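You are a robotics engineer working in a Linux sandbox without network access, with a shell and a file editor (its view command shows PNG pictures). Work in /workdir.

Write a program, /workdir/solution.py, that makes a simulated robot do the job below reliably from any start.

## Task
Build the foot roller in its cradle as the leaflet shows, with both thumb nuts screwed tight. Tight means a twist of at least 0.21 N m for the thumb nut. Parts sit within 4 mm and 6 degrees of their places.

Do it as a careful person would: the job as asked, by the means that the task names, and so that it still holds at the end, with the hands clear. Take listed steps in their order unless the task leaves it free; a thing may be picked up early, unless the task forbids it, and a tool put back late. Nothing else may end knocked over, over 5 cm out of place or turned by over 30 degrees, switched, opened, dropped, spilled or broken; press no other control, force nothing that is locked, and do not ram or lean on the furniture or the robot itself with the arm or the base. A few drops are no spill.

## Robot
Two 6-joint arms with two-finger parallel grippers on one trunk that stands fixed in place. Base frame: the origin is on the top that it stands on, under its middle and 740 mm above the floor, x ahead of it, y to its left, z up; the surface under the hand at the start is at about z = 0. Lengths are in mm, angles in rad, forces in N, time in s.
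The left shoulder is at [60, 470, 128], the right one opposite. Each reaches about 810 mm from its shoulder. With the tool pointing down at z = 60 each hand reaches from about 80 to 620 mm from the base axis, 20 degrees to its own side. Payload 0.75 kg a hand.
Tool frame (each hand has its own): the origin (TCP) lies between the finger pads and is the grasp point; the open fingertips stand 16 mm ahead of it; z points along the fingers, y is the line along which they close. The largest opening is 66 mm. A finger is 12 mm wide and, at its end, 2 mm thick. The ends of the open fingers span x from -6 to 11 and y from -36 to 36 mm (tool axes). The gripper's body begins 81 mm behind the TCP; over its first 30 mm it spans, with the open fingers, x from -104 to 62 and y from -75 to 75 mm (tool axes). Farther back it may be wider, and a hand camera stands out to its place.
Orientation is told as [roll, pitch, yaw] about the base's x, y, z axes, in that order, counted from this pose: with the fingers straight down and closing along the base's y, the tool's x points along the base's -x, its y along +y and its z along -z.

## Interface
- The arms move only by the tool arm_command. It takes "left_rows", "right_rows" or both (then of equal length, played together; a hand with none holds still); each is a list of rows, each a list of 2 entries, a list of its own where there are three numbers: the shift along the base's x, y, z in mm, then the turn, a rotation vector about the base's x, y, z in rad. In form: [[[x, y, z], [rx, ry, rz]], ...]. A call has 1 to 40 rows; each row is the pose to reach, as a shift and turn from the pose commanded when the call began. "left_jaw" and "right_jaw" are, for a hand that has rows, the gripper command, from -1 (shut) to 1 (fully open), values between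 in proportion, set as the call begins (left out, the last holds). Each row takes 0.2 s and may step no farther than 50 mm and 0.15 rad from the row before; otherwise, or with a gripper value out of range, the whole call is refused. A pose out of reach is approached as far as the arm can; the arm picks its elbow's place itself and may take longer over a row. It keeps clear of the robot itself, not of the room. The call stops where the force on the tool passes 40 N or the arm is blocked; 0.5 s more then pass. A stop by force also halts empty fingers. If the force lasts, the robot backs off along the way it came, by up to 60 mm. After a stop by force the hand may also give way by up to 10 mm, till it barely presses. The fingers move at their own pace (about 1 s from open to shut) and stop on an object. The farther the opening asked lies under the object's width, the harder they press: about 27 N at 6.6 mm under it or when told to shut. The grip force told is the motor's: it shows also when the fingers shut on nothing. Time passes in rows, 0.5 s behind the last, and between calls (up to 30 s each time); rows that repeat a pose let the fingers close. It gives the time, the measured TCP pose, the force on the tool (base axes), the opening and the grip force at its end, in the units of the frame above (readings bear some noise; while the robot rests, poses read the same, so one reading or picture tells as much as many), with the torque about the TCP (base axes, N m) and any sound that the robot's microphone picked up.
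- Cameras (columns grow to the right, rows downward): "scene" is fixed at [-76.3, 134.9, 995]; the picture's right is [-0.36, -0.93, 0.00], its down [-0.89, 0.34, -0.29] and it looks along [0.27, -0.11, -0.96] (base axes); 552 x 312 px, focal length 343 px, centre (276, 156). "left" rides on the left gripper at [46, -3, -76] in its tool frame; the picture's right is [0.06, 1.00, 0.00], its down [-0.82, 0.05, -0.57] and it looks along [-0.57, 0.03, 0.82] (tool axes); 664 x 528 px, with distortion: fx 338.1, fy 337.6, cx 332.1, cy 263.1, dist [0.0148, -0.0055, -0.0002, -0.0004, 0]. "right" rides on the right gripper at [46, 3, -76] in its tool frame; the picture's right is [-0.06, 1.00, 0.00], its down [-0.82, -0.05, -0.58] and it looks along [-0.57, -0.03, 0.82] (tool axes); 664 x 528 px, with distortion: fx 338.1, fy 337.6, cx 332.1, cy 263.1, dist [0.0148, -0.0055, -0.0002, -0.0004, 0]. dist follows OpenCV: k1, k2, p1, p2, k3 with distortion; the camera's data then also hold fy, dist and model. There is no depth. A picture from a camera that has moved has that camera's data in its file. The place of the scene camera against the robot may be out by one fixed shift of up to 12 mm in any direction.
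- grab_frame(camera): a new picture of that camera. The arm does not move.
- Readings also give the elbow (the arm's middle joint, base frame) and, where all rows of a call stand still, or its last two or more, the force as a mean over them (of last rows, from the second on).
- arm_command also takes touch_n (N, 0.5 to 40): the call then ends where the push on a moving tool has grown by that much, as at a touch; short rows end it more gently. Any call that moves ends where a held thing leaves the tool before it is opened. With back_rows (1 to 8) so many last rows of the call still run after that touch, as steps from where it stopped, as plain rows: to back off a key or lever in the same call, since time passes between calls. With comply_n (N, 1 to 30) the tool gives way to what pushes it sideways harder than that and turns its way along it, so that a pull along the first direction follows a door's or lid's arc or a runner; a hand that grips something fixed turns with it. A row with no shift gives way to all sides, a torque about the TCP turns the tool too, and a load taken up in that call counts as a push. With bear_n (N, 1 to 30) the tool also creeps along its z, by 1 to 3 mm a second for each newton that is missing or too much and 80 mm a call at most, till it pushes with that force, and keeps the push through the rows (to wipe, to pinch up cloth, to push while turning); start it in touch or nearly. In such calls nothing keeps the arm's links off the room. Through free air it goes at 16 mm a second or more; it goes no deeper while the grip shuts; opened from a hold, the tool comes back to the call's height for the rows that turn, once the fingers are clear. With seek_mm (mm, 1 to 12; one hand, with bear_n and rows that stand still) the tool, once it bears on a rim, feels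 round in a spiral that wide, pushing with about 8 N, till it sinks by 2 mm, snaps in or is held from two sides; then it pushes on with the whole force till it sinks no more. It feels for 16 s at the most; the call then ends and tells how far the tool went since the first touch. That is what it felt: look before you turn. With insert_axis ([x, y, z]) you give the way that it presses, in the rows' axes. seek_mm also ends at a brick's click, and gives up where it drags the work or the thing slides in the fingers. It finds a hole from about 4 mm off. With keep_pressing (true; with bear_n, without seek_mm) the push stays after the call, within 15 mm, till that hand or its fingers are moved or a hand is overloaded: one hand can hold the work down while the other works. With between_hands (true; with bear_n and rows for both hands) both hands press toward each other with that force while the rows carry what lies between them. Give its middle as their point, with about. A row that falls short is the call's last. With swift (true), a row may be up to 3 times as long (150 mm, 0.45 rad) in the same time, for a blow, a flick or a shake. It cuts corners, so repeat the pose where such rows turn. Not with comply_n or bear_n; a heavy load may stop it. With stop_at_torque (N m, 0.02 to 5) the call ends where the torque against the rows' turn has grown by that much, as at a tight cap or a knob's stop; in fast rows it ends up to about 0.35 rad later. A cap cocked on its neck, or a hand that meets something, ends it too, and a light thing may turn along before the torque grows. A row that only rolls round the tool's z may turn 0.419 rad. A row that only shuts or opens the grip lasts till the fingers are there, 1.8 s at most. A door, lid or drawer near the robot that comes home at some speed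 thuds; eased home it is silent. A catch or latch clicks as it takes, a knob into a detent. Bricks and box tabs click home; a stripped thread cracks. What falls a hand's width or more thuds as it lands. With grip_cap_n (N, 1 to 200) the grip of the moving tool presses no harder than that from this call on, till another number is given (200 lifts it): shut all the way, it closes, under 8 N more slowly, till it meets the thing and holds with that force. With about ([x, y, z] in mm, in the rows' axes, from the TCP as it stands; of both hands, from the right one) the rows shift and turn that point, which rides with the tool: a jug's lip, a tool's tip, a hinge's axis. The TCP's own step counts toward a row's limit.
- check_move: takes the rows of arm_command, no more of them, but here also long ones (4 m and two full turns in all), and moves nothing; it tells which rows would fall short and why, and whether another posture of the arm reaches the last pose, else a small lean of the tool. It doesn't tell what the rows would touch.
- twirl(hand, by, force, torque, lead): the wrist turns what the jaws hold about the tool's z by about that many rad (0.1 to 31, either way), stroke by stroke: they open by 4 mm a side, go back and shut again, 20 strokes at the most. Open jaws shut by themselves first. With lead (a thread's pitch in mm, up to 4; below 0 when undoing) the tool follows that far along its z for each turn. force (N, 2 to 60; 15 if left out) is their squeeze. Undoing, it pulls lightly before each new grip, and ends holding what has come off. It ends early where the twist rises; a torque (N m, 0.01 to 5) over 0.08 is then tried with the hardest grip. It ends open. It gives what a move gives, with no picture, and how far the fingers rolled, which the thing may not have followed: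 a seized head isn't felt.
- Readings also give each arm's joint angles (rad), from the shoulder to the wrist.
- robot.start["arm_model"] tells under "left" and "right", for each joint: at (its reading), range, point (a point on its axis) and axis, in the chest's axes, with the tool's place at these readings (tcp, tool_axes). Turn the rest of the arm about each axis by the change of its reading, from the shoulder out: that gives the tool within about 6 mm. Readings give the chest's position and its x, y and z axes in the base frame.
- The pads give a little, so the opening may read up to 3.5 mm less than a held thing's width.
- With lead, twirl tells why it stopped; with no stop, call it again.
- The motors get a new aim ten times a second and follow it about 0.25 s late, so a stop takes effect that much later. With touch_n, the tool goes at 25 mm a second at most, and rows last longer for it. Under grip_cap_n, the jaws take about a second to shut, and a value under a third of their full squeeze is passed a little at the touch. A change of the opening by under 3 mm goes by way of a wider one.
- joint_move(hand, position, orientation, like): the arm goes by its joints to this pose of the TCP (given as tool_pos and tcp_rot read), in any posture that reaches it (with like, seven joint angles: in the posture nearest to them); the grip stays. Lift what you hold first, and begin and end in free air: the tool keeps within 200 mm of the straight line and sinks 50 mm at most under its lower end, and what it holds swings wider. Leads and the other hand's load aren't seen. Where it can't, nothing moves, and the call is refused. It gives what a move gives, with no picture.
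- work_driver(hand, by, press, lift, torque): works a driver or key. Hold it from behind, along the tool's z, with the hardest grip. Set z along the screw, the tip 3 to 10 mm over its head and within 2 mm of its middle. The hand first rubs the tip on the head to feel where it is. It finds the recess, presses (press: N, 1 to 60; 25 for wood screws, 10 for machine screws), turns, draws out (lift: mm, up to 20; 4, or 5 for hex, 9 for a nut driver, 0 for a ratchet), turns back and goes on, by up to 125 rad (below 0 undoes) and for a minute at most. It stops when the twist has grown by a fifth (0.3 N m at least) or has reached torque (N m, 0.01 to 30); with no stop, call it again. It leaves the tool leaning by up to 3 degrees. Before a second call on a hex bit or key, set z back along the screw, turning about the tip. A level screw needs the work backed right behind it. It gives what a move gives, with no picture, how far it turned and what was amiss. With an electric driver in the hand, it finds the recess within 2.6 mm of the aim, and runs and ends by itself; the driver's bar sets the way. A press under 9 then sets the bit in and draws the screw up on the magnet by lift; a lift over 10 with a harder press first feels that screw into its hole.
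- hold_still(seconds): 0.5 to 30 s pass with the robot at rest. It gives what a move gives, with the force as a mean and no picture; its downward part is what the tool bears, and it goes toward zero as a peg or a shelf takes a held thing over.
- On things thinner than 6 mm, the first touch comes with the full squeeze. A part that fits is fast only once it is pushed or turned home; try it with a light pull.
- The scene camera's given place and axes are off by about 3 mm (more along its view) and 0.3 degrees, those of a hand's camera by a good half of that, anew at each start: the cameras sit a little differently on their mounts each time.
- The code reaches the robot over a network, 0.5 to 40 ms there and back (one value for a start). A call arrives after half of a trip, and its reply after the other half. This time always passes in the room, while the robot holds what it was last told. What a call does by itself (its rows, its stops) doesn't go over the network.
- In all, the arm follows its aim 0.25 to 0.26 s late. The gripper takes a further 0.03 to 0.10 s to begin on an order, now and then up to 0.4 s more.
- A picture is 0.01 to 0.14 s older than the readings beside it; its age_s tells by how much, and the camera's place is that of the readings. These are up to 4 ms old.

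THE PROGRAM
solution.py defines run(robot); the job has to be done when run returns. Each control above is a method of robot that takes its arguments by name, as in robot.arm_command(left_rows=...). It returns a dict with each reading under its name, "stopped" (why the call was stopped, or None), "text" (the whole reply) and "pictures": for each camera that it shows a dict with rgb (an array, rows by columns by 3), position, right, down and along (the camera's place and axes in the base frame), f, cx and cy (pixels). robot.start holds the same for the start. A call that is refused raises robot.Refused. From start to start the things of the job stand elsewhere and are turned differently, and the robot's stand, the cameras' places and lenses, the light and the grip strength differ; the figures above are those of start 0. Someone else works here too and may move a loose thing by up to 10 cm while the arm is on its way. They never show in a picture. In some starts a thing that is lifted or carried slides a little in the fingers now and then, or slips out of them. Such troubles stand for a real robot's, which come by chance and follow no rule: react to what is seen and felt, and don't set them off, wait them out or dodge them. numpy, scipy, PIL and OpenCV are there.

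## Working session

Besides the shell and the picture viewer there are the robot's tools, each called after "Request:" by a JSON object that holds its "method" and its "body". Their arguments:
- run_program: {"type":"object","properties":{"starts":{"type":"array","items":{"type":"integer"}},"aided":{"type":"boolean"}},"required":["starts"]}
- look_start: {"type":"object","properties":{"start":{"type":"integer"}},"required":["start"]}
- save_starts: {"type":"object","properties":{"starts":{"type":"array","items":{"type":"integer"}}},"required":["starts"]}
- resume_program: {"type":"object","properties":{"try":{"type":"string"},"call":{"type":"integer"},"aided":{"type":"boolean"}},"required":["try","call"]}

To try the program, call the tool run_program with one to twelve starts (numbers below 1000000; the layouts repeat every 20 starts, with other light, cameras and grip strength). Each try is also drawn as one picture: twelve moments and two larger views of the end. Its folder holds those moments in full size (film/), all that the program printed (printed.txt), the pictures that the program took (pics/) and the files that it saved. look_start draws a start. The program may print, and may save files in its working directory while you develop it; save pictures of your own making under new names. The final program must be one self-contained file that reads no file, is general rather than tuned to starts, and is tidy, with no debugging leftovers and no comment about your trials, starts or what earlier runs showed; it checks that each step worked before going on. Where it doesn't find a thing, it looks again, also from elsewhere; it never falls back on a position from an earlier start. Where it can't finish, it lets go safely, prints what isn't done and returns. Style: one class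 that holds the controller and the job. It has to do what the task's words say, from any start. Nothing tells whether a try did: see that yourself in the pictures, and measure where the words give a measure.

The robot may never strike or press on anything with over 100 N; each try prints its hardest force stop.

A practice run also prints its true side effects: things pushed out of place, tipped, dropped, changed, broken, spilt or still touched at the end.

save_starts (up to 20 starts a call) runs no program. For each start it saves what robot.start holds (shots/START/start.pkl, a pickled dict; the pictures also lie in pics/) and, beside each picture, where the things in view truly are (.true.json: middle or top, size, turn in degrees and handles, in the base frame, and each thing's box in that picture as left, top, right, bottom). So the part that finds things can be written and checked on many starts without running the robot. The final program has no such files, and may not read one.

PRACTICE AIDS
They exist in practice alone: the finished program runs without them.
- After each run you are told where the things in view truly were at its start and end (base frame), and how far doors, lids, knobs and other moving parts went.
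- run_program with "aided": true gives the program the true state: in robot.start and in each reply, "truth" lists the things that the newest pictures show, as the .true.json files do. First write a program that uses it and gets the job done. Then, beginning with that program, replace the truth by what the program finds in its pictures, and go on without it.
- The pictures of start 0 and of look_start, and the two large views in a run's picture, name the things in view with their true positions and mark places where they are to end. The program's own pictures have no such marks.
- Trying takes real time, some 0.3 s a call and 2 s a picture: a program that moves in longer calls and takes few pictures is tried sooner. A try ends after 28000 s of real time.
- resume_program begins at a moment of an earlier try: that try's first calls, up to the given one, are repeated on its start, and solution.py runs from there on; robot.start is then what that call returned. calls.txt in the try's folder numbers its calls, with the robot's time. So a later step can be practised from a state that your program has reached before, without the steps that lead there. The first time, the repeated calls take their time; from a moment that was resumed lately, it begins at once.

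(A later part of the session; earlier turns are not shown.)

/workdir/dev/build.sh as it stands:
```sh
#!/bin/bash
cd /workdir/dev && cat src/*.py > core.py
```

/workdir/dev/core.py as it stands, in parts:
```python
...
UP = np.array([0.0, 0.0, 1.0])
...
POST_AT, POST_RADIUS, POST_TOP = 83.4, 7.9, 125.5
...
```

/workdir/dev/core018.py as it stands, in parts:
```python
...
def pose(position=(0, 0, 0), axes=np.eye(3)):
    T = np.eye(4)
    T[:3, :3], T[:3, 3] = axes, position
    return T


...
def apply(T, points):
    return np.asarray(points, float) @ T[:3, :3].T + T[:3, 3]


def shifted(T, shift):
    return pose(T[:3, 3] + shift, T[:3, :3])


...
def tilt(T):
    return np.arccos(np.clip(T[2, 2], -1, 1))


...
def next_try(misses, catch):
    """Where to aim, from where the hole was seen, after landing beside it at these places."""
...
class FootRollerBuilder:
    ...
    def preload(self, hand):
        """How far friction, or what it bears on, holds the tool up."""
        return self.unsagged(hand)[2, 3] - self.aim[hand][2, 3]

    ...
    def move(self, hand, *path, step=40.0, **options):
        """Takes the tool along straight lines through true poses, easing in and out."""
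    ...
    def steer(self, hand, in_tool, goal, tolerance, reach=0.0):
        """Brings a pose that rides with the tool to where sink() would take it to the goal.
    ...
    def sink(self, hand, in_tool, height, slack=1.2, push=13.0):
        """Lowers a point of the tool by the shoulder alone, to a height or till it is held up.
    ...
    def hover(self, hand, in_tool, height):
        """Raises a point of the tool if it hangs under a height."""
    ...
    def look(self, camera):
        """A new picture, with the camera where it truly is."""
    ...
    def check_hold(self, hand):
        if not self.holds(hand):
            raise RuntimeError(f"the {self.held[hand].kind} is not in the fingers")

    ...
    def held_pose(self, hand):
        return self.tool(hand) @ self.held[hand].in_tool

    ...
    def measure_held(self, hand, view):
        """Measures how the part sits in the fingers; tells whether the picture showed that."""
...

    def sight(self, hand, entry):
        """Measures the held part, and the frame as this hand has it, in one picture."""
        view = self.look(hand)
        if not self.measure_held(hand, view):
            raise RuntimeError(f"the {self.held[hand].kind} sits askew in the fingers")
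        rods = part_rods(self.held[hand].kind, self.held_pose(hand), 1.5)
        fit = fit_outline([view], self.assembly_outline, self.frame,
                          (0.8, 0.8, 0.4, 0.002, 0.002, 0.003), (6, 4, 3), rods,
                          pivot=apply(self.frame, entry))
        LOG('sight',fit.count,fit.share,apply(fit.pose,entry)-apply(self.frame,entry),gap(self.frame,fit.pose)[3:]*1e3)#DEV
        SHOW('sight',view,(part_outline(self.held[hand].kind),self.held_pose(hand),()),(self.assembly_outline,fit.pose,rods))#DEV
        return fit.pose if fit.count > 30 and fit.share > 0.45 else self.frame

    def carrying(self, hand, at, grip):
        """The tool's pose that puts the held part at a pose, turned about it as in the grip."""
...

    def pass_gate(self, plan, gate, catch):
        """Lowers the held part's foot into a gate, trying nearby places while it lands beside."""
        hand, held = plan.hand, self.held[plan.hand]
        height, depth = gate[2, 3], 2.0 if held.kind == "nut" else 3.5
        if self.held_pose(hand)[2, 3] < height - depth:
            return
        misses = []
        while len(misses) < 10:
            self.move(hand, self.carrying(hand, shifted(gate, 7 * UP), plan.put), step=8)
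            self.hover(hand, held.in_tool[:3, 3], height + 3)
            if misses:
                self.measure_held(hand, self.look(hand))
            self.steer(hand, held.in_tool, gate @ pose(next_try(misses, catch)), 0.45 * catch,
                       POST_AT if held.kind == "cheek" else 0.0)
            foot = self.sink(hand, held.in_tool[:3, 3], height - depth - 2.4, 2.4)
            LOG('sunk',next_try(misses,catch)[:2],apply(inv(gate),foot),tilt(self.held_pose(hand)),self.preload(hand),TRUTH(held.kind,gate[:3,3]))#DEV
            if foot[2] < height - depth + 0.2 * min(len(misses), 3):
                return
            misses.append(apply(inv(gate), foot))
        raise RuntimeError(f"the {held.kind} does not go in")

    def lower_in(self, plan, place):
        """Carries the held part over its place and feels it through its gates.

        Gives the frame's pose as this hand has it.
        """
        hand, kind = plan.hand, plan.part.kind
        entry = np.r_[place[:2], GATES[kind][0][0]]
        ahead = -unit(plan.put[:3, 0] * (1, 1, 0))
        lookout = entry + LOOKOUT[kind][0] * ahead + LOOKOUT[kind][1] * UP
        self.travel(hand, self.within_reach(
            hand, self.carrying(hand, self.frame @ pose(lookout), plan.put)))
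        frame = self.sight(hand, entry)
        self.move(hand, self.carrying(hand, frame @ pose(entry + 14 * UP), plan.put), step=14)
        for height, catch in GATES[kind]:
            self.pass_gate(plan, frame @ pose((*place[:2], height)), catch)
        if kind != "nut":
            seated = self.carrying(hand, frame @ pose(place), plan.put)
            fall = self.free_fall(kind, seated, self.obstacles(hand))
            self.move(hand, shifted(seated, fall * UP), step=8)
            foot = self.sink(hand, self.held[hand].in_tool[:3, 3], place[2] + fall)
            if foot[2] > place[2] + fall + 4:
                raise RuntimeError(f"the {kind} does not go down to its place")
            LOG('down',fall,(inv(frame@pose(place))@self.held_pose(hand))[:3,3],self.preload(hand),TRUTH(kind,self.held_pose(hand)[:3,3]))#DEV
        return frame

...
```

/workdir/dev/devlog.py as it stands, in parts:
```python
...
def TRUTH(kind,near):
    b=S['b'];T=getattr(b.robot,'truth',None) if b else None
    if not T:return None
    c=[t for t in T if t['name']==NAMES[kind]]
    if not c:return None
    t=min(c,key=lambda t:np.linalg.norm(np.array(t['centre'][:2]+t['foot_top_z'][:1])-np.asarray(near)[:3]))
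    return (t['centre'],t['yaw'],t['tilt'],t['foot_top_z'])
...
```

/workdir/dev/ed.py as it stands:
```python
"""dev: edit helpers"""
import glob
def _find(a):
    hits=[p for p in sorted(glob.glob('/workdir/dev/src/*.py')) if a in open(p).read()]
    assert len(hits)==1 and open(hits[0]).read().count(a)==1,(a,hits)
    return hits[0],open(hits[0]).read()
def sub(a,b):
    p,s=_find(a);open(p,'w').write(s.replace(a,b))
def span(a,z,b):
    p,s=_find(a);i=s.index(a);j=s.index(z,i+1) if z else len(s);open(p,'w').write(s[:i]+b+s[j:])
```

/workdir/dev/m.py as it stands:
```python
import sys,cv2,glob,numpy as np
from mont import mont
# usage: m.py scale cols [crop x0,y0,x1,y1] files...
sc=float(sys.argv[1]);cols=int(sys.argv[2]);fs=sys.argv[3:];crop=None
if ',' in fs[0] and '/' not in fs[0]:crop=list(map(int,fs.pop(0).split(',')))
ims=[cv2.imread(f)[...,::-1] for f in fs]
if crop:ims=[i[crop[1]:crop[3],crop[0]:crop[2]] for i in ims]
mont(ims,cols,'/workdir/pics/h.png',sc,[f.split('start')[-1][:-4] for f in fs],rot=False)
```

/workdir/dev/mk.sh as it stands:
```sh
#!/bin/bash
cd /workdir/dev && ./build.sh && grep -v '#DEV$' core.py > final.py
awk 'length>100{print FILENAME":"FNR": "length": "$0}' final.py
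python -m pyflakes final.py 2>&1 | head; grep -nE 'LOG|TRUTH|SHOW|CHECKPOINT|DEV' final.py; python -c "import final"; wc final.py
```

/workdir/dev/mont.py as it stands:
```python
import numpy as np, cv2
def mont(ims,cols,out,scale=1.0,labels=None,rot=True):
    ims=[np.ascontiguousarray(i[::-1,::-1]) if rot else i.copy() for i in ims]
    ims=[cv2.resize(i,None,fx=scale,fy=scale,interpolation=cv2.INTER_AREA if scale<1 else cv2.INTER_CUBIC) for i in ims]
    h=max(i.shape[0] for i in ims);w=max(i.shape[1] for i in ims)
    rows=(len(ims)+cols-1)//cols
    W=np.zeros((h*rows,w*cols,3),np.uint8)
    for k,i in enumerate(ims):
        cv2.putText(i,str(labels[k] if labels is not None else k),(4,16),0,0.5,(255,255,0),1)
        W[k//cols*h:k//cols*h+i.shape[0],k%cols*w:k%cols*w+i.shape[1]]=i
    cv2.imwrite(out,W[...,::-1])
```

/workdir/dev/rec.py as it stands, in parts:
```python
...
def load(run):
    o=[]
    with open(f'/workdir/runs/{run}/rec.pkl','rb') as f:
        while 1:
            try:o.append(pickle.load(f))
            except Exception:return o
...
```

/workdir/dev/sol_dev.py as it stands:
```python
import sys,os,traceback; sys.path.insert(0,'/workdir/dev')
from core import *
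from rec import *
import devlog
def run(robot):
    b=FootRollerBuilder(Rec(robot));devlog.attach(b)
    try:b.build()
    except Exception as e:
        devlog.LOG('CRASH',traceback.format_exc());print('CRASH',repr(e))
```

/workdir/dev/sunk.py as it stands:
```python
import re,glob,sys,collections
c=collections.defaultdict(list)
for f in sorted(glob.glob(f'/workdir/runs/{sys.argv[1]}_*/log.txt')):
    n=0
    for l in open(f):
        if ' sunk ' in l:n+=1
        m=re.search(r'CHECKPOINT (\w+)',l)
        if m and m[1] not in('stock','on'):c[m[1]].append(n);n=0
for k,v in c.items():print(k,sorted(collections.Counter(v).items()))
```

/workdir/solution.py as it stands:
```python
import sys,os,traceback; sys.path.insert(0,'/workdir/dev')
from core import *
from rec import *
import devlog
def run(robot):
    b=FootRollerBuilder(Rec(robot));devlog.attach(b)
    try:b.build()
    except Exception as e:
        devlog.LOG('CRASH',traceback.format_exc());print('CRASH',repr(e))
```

Request:
{"method": "run_program", "body": {"starts": [56], "aided": true}}

```text
start 56: the program ran to its end; ended at 866 s after 623 calls; force stops 0; side effects: none; picture: runs/019_start56/film.png
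truly, at the start (base frame, mm): upper cheek middle [395.0, -230.0, 7.0], turned 32.0 degrees; axle middle [395.0, 322.0, 69.0], turned -91.0 degrees; axle middle [394.0, 277.0, 69.0], turned -91.0 degrees; axle middle [393.0, 232.0, 69.0], turned -91.0 degrees; ribbed roller middle [308.0, 187.0, 25.0], turned -153.0 degrees; ribbed roller middle [251.0, 313.0, 25.0], turned 100.0 degrees; ribbed roller middle [440.0, 77.0, 25.0], turned -143.0 degrees; ribbed roller middle [529.0, 340.0, 25.0], turned -83.0 degrees; fluted bead middle [231.0, -260.0, 16.0], turned 5.0 degrees; fluted bead middle [251.0, -19.0, 16.0], turned -161.0 degrees; fluted bead middle [236.0, -390.0, 16.0], turned 178.0 degrees; thumb nut middle [446.0, -17.0, 11.0], turned 92.0 degrees; thumb nut middle [96.0, -125.0, 11.0], turned 68.0 degrees; roller frame middle [330.0, -20.0, 81.0], turned -90.0 degrees; axle holder middle [394.0, 277.0, 18.0], turned -91.0 degrees; roller leaflet middle [614.0, -55.0, 133.0], turned -87.0 degrees
truly, at the end (base frame, mm): upper cheek middle [330.0, -19.0, 133.0], turned 90.0 degrees; axle middle [330.0, -20.0, 76.0], turned -115.0 degrees; axle middle [330.0, 26.0, 76.0], turned -146.0 degrees; ribbed roller middle [330.0, -65.0, 51.0], turned 176.0 degrees; ribbed roller middle [331.0, 26.0, 100.0], turned 43.0 degrees; ribbed roller middle [331.0, 26.0, 51.0], turned 168.0 degrees; fluted bead middle [329.0, -20.0, 75.0], turned 39.0 degrees; fluted bead middle [330.0, -20.0, 42.0], turned -113.0 degrees; thumb nut middle [330.0, 64.0, 150.0], turned 55.0 degrees; thumb nut middle [330.0, -102.0, 150.0], turned 58.0 degrees; axle holder middle [385.0, 280.0, 18.0], turned -90.0 degrees; roller frame middle [330.0, -19.0, 81.0], turned -90.0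 degrees
The foot roller is built and both thumb nuts are tight.
```

```bash
cd /workdir/dev; cp core.py core019.py; cp final018.py ../solution.py; awk '/CHECKPOINT cheek/{p=1} p' ../runs/019_start56/log.txt | grep -v stroke | cut -c1-260; python sunk.py 019
```

```text
[373 474] CHECKPOINT cheek
[373 474] PLAN nut right tilt 0.00 lean 0.00 0.00 False [  96.59 -125.72] False
[375 478] close nut 52 1.00 [-1.69 -1.47 -0.6 ] [  94.9  -127.19   -0.43] ([96.0, -125.0, 11.0], 68.0, 0, [0.0, 21.0])
[377 479] close nut 52 1.00 [-0.26 -0.14 -0.23] [  94.63 -127.33   -0.66] ([96.0, -125.0, 11.0], 68.0, 0, [0.0, 21.0])
[378 480] steer 1 [-0.21  0.89] turn 0.0 z 5.70
[380 482] grip [-0.07 -1.   -0.21] 28.10 29.00
[383 487] held [88, 88, 88, 46, 55, 56, 48, 91, 88, 85, 80] 0.88 [-0.02  0.55  0.19 -0.08 -2.58 -0.03] [329.36 -79.95 168.28] ([329.0, -75.0, 180.0], 78.0, 0, [170.0, 191.0])
[383 487] sight 108 0.78 [-0.49 -0.42 -0.49] [-1.11  0.17  2.78]
[386 491] steer 1 [-0.16 -0.29] turn 0.0 z 5.70
[387 491] sunk [0. 0.] [-0.4  -0.61 -3.77] 0.02 5.76 ([330.0, -103.0, 157.0], 78.0, 0, [146.0, 167.0])
[387 491] CHECKPOINT on stud
[402 510] steer 7 [-0.53  0.4 ] turn 0.0 z 1.80
[410 529] steer 2 [-0.27  0.09] turn 0.0 z 2.20
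[416 548] steer 0 [ 0.03 -0.45] turn 0.0 z 2.80
[423 567] steer 2 [-0.56 -0.56] turn 0.0 z 2.60
[428 582] steer 0 [-0.57  0.32] turn 0.0 z 2.20
[433 599] steer 0 [-0.14  0.42] turn 0.0 z 2.20
[435 610] STOPPED ['stopped in row 28 (right hand): the torque grew by the amount asked; the commanded pose is now the measured one'] [ 332.12 -108.98  166.26]
[446 620] steer 7 [0.03 0.5 ] turn -0.0 z -2.30
[462 632] tighten 0.08 [0.12 0.16 0.2  0.14 0.22 0.21 0.18 0.18 0.25 0.27 0.26 0.26 0.34 0.32 0.33] 28.80 ([329.0, -103.0, 151.0], 58.0, 0, [140.0, 161.0])
[465 636] regain [-1.15 -1.29 -6.04 -0.01  0.01  0.  ] None
[467 639] check frame 103 0.73
[467 639] seated? nut [-83.4   0.  139.5] 49 0.94 [-0.09  0.07 -1.07]
[467 639] CHECKPOINT nut
[467 639] PLAN nut right tilt 0.00 lean 0.16 -0.16 False [447.44 -22.5 ] (array([200.,   0.]), 0.0)
[469 644] close nut 52 1.00 [-0.48 -0.14 -0.36] [446.96 -22.64  -0.69] ([446.0, -17.0, 11.0], 92.0, 0, [0.0, 21.0])
[471 646] close nut 52 1.00 [-0.81 -0.07 -0.53] [446.15 -22.71  -1.22] ([446.0, -17.0, 11.0], 92.0, 0, [0.0, 21.0])
[472 647] steer 1 [0.4  0.22] turn -0.0 z 8.20
[474 649] grip [-0.97 -0.95 -0.17] 29.20 28.70
[477 655] held [100, 100, 100, 100, 46, 40, 19, 96, 100, 100, 57] 1.00 [  0.95   0.55  -0.15  -0.11 -11.14  -0.01] [196.67   0.19  46.22] ([196.0, 3.0, 57.0], 82.0, 0, [46.0, 67.0])
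[479 657] steer 1 [-0.1   0.91] turn -0.0 z 6.90
[482 661] PLAN nut left tilt 0.00 lean 0.00 0.00 False [200.   0.] False
[485 669] close nut 52 1.00 [ 1.36  2.08 -0.6 ] [201.36   2.08  -0.6 ] ([199.0, 3.0, 11.0], 81.0, 0, [0.0, 21.0])
[487 671] close nut 52 1.00 [-0.18 -0.14 -0.19] [201.18   1.94  -0.78] ([199.0, 3.0, 11.0], 81.0, 0, [0.0, 21.0])
[489 672] steer 2 [-0.04 -0.18] turn 0.0 z 3.80
[491 675] grip [ 1.36 -0.16 -0.66] 28.70 29.00
[494 679] held [100, 100, 100, 51, 50, 47, 23, 100, 100, 100, 75] 1.00 [-0.33 -0.12 -0.25  0.   -8.67 -0.  ] [334.05  30.57 161.9 ] ([331.0, 35.0, 173.0], 71.0, 0, [162.0, 183.0])
[494 679] sight 132 0.75 [ 0.52  1.11 -1.07] [ 3.14 -0.03  0.02]
[501 685] steer 5 [0.14 0.2 ] turn -0.0 z 3.80
[504 687] sunk [0. 0.] [-1.16  0.28 -1.34] 0.01 14.73 ([330.0, 63.0, 156.0], 71.0, 0, [146.0, 167.0])
[506 689] held [92, 92, 92, 92, 48, 23, 22, 91, 92, 96, 85] 0.92 [-0.04 -0.01 -0.1  -0.01 -5.6  -0.  ] [332.81  60.42 150.75] ([329.0, 64.0, 161.0], 71.0, 0, [151.0, 172.0])
[513 694] steer 7 [0.23 0.19] turn -0.0 z 7.60
[516 696] sunk [0.25 0.  ] [ 0.19  0.92 -1.24] 0.02 14.73 ([330.0, 64.0, 156.0], 75.0, 0, [146.0, 167.0])
[518 698] held [100, 100, 100, 100, 51, 50, 19, 100, 100, 100, 88] 1.00 [-0.48 -0.02  0.13 -0.02 -6.67 -0.  ] [334.41  58.45 153.48] ([331.0, 63.0, 164.0], 75.0, 1, [153.0, 175.0])
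[525 703] steer 7 [0.03 0.35] turn -0.0 z 7.60
[528 705] sunk [ 0.25 -0.25] [-0.19  0.27 -1.15] 0.01 15.01 ([330.0, 63.0, 156.0], 75.0, 0, [146.0, 167.0])
[530 707] held [96, 96, 96, 53, 48, 53, 25, 95, 96, 96, 92] 0.96 [-0.08 -0.    0.04 -0.04 -4.97 -0.  ] [333.86  60.06 151.  ] ([331.0, 64.0, 162.0], 75.0, 1, [151.0, 172.0])
[538 712] steer 8 [-0.28  0.54] turn -0.0 z 6.30
[541 715] sunk [ 0.25 -0.75] [-0.66 -0.09 -1.47] 0.02 14.21 ([330.0, 63.0, 156.0], 75.0, 0, [146.0, 167.0])
[541 715] CHECKPOINT on stud
[552 729] steer 3 [-0.44 -0.25] turn -0.0 z 2.10
[559 747] steer 1 [-0.29  0.17] turn -0.0 z 0.90
[565 764] steer 0 [0.17 0.29] turn -0.0 z -0.10
[575 784] steer 5 [ 0.18 -0.37] turn -0.0 z 1.20
[581 801] steer 0 [0.58 0.38] turn -0.0 z -0.10
[586 818] steer 0 [0.77 0.18] turn -0.0 z 0.00
[593 836] steer 2 [-0.37 -0.35] turn -0.0 z -0.50
[595 840] STOPPED ['stopped in row 5 (left hand): the torque grew by the amount asked; the commanded pose is now the measured one'] [336.3   61.08 163.2 ]
[600 845] steer 2 [0.2  0.18] turn 0.0 z -0.40
[617 858] tighten 0.08 [0.09 0.12 0.12 0.12 0.14 0.15 0.15 0.2  0.21 0.21 0.23 0.29 0.29 0.32 0.29 0.36] 29.10 ([330.0, 64.0, 151.0], 55.0, 0, [140.0, 161.0])
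[620 861] regain [-0.67  2.07  3.31 -0.   -0.    0.01] None
[622 863] check frame 114 0.84
[622 863] seated? nut [ 83.4   0.  139.5] 51 0.98 [-0.09 -0.03  0.03]
[622 863] CHECKPOINT nut
axle [(1, 3)]
roller [(2, 3), (3, 1)]
bead [(2, 2), (4, 1)]
cheek [(2, 1)]
nut [(1, 1), (4, 1)]
```

```bash
cd /workdir/runs; for s in 53 58 60 61 62 54; do echo "== $s"; ls 018_start$s/pics | grep png | tail -n +24 | sed 's/_left.png/L/;s/_right.png/R/;s/_scene.png/S/' | tr '\n' ' '; echo; done; cd 018_start53/pics; python ../../../dev/m.py 0.27 11 $(ls *.png | tail -n +24)
```

```text
== 53
060L 062L 071L 084L 087L 089L 099L 112L 114L 116L 122L 139L 141L 143L 151L 168L 170L 172L 180L 191L 193L 195L 204L 218L 233L 235L 237L 248L 250L 252L 255L 257L 259L 261L 263L 273L 287L 290R 292R 300R 317R 319R 321R 328R 348R 355R 364R 375R 377R 380R 389R 412R 414R 416R 426R 442R 444R 446R 454R 527R 530L 532L 542L 550L 553L 561L 644L 
== 58
060L 062L 069L 082L 084L 086L 096L 108L 111L 113L 121L 139L 142L 144L 151L 166L 171L 179L 181L 184L 191L 205L 207L 209L 216L 232L 234L 236L 244L 257L 260L 262L 270L 286L 290R 292R 297R 315R 333R 335R 337R 344R 357R 359R 361R 368R 380R 382R 384R 391R 398R 400R 408R 514R 516R 518R 525R 537L 539L 546L 619L 
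== 60
060L 062L 074L 084L 087L 089L 098L 111L 113L 115L 122L 139L 143R 145R 151R 171R 175L 177L 182L 195L 197L 199L 203L 206L 208L 210L 212L 215L 217L 219L 228L 251L 253L 255L 261L 272L 275L 277L 284L 302L 305R 307R 316R 331R 333R 335R 342R 356R 365R 367R 370R 378R 395R 397R 399R 406R 475R 477R 479R 487R 498L 500L 506L 586L 
== 61
060L 062L 068L 092L 095L 097L 103L 122L 124L 126L 132L 144L 148R 150R 159R 171R 175L 177L 185L 201L 203L 205L 214L 219L 233L 253L 256L 258L 264L 280L 284R 286R 294R 316R 319R 321R 328R 343R 345R 347R 356R 366L 368L 377L 395L 398R 400R 406R 428R 430R 432R 440R 531R 533R 535R 541R 552L 554L 561L 645L 
== 62
060L 062L 069L 083L 086L 088L 096L 115L 117L 120L 125L 138L 140L 142L 153L 156L 158L 160L 163L 165L 167L 170L 176L 187R 189R 194R 208R 212L 214L 222L 235L 238L 240L 249L 263L 274L 277L 279L 284L 295L 298R 300R 307R 329R 331R 333R 340R 354R 367R 369R 372R 381R 392R 395R 397R 402R 425R 427R 429R 436R 517R 520R 522R 532R 544L 546L 557L 635L 
== 54
060L 062L 068L 084L 087L 089L 097L 113L 115L 117L 126L 142L 144L 146L 155L 169L 171L 173L 180L 194L 196L 199L 205L 219L 221L 224L 230L 244L 248R 250R 256R 270R 272R 275R 283R 293R 305R 307R 310R 317R 329R 331R 333R 341R 355R 357R 359R 368R 450R 452R 454R 461R 472L 474L 483L 584L 
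```

View /workdir/pics/h.png

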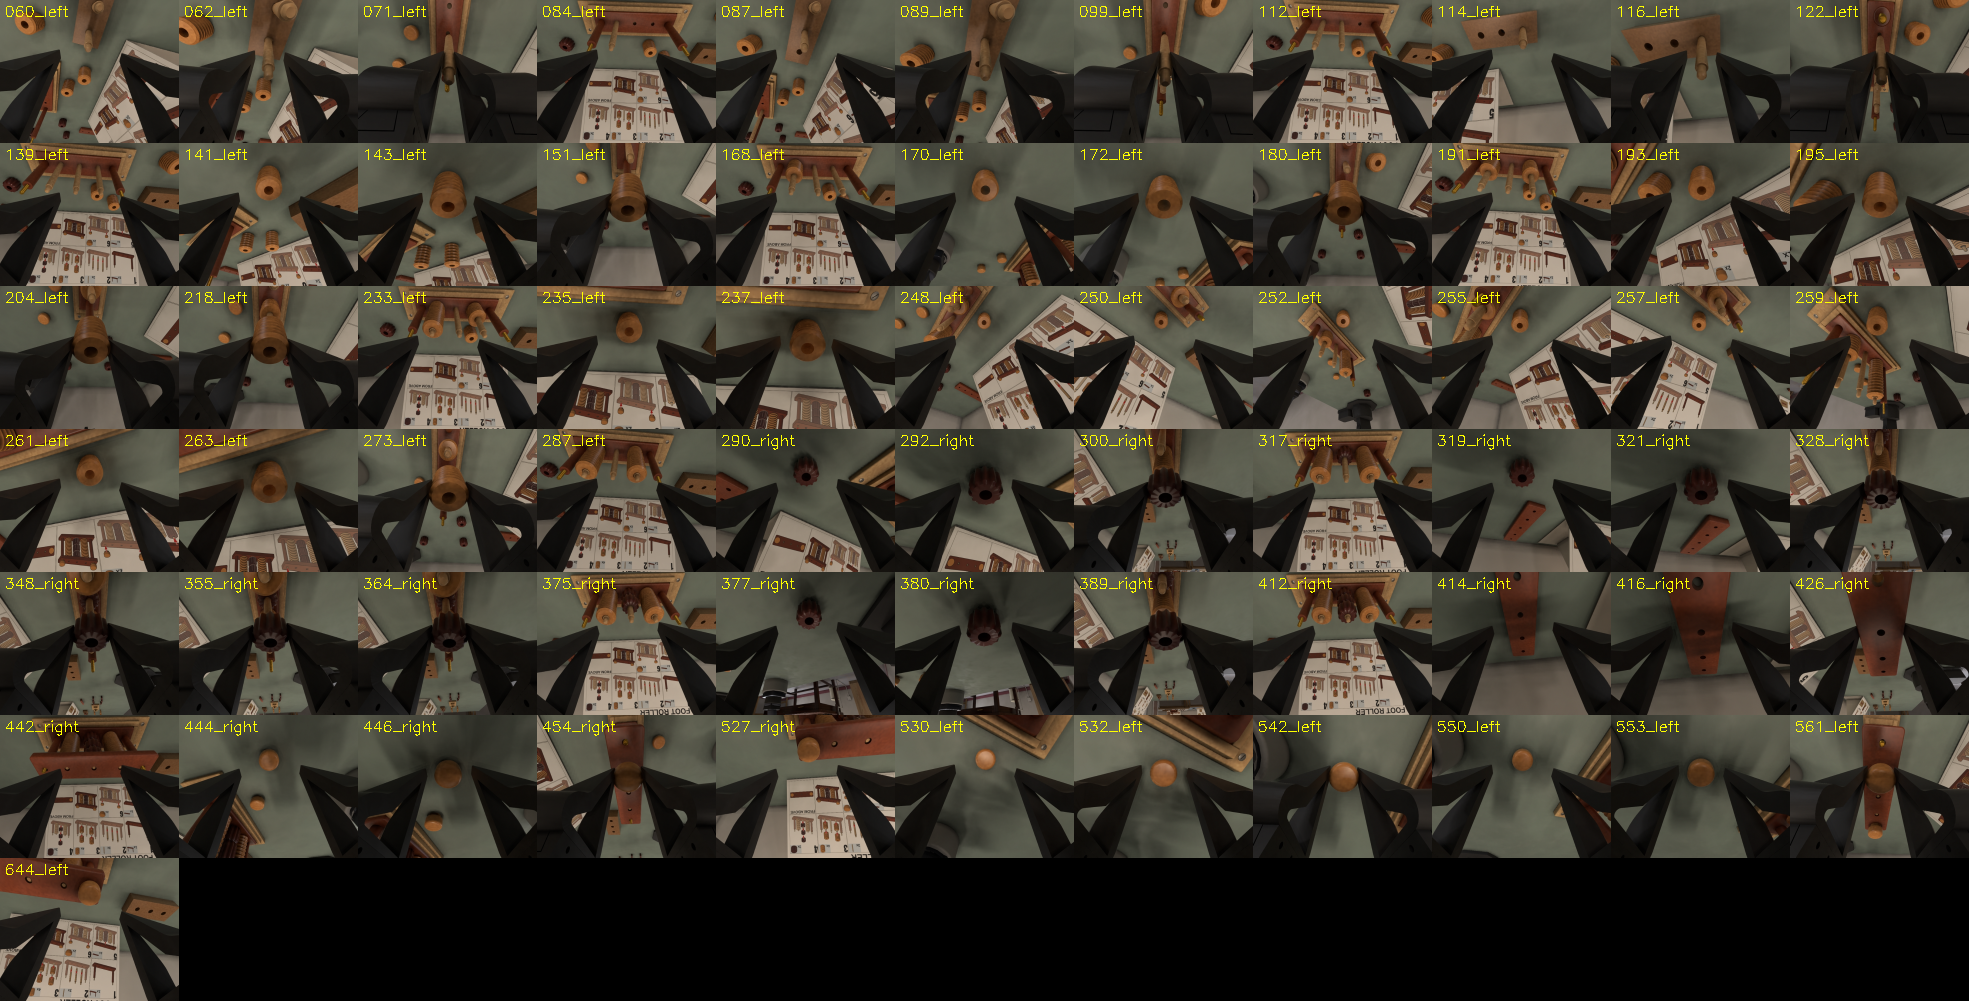

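```bash
cd /workdir/runs; python ../dev/m.py 0.42 7 018_start60/pics/{197,199,203,206,208,210,212,215,217,219}_left.png 018_start62/pics/{140,142,153,156,158,160,163,165,167,170,176}_left.png; python - <<'E'
import json
for s,ns in ((53,(237,263)),(60,(199,219)),(62,(142,170))):
    for n in ns:print(s,n,json.load(open(f'/workdir/runs/018_start{s}/pics/{n}_left.json'))['position'])
E
sed -n '180,196p' 018_start60/calls.txt | tr '\n' ';'
```

```text
53 237 [302.6, 75.1, 125.7]
53 263 [306.2, 87.1, 126.9]
60 199 [156.7, 353.5, 124.4]
60 219 [116.3, 353.8, 123.8]
62 142 [529.5, 278.4, 109.1]
62 170 [504.5, 365.5, 65.3]
180 269.9 s arm_command;181 269.9 s grab_frame;182 273.0 s arm_command;183 273.0 s grab_frame;184 278.2 s arm_command;185 278.2 s grab_frame;186 283.1 s arm_command;187 283.1 s grab_frame;188 284.6 s arm_command;189 284.6 s grab_frame;190 285.4 s arm_command;191 286.1 s arm_command;192 286.8 s arm_command;193 287.5 s arm_command;194 289.1 s arm_command;195 291.2 s arm_command;196 294.7 s arm_command;
```

View /workdir/pics/h.png

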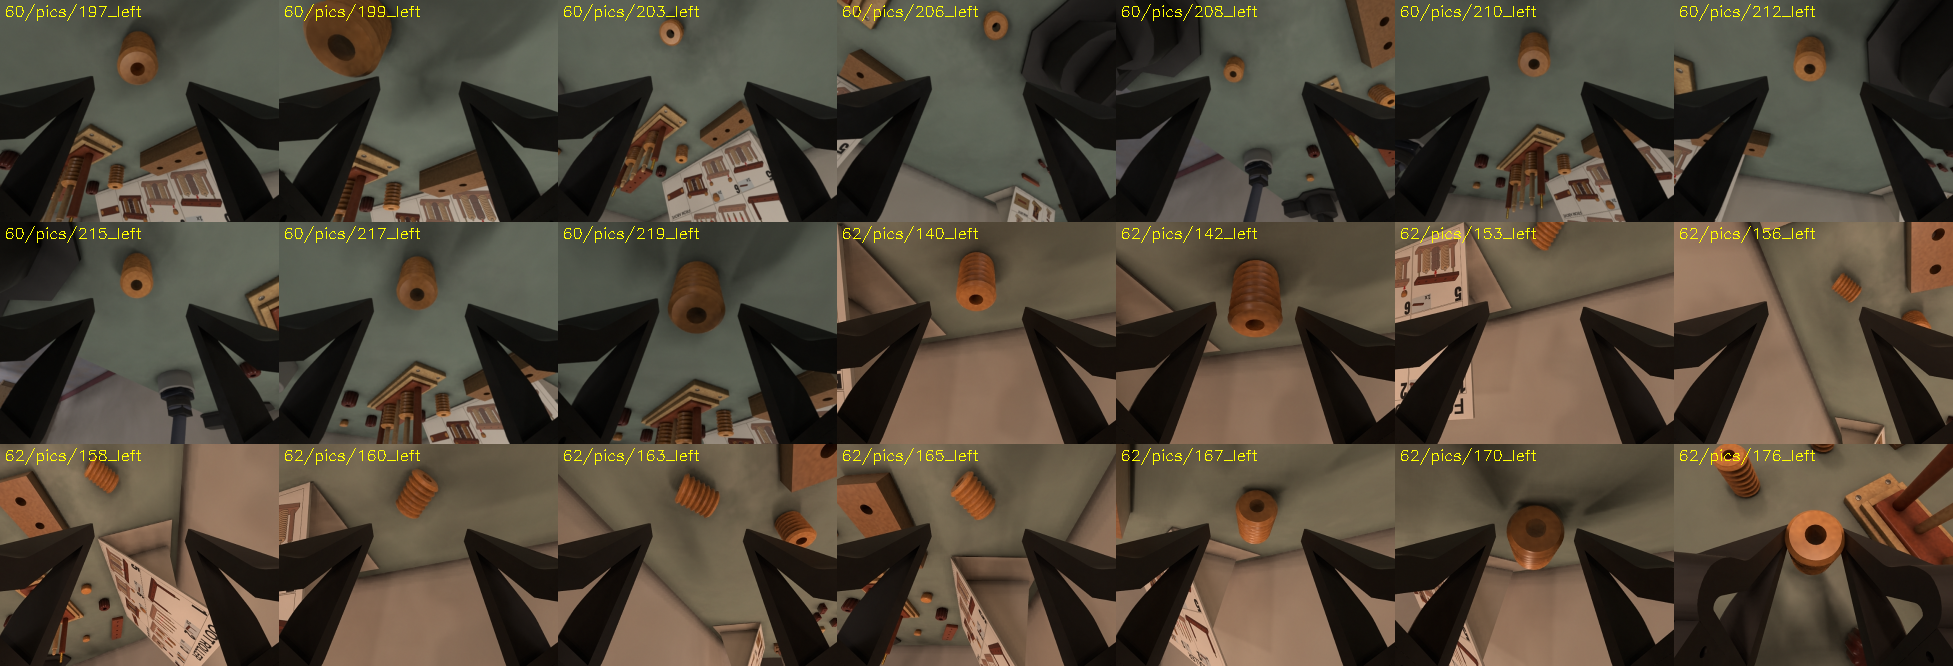

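```bash
cd /workdir/dev; cp -r src src_018; python - <<'E'
from ed import *
span('''    def pass_gate(self''','''    def lower_in(self''','''    def land(self, plan, gate, aim, tolerance, depth, look=False):
        """Lowers the held part's foot over a point of a gate; gives where in it the foot gets to."""
        hand, held = plan.hand, self.held[plan.hand]
        self.move(hand, self.carrying(hand, gate @ pose(aim + 7 * UP), plan.put), step=8)
        self.hover(hand, held.in_tool[:3, 3], gate[2, 3] + 3)
        if look:
            self.check_sit(hand, self.look(hand))
        self.steer(hand, held.in_tool, gate @ pose(aim), tolerance,
                   POST_AT if held.kind == "cheek" else 0.0)
        foot = self.sink(hand, held.in_tool[:3, 3], gate[2, 3] - depth - 2.4, 2.4)
        LOG('sunk',aim[:2],apply(inv(gate),foot),tilt(self.held_pose(hand)),self.preload(hand),TRUTH(held.kind,gate[:3,3]))#DEV
        self.check_hold(hand)
        return apply(inv(gate), foot)

    def pass_gate(self, plan, gate, catch):
        """Lowers the held part's foot into a gate, trying nearby places while it lands beside.

        A nut sinks so little that the top of its stud is first felt with its face.
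        """
        kind, depth, misses = plan.part.kind, 3.5, []
        if self.held_pose(plan.hand)[2, 3] < gate[2, 3] - depth:
            return
        if kind == "nut":
            top = self.land(plan, gate, 5 * plan.put[:3, 1], 0.8, depth)[2]
            gate, depth = shifted(gate, max(top, -2.5) * UP), 1.2
            self.hover(plan.hand, self.held[plan.hand].in_tool[:3, 3], gate[2, 3] + 2)
        while len(misses) < (6 if kind == "nut" else 10):
            foot = self.land(plan, gate, next_try(misses, catch), 0.45 * catch, depth, bool(misses))
            if foot[2] < -depth:
                return
            misses.append(foot)
        raise RuntimeError(f"the {kind} does not go in")

''')
sub('''    def sight(self, hand, entry):
        """Measures the held part, and the frame as this hand has it, in one picture."""
        view = self.look(hand)
        if not self.measure_held(hand, view):
            raise RuntimeError(f"the {self.held[hand].kind} sits askew in the fingers")
''','''    def check_sit(self, hand, view):
        if not self.measure_held(hand, view):
            raise RuntimeError(f"the {self.held[hand].kind} sits askew in the fingers")

    def sight(self, hand, entry):
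        """Measures the held part, and the frame as this hand has it, in one picture."""
        view = self.look(hand)
        self.check_sit(hand, view)
''')
E
./mk.sh; grep -h ' steer ' ../runs/017_*/log.txt | awk '{print $4}' | sort -n | uniq -c | tr '\n' ';'
```

```text
final.py:1566: 101:         """Lowers the held part's foot over a point of a gate; gives where in it the foot gets to."""
python3.13: No module named pyflakes
 1938 11340 92362 final.py
    177 0;    156 1;    151 2;     55 3;     35 4;     13 5;      9 6;     11 7;     10 8;     16 9;      5 10;     12 11;
```

```bash
cd /workdir/dev; python - <<'E'
from ed import *
sub('''"""Lowers the held part's foot over a point of a gate; gives where in it the foot gets to."""''','''"""Lowers the held part's foot over a point of a gate; gives where in it the foot ends."""''')
sub('''        self.check_hold(hand)
        return apply(inv(gate), foot)''','''        return apply(inv(gate), foot)''')
E
./mk.sh; cp core.py core020.py; cp final.py final020.py; cp sol_dev.py ../solution.py
```

```text
python3.13: No module named pyflakes
 1937 11338 92329 final.py
```

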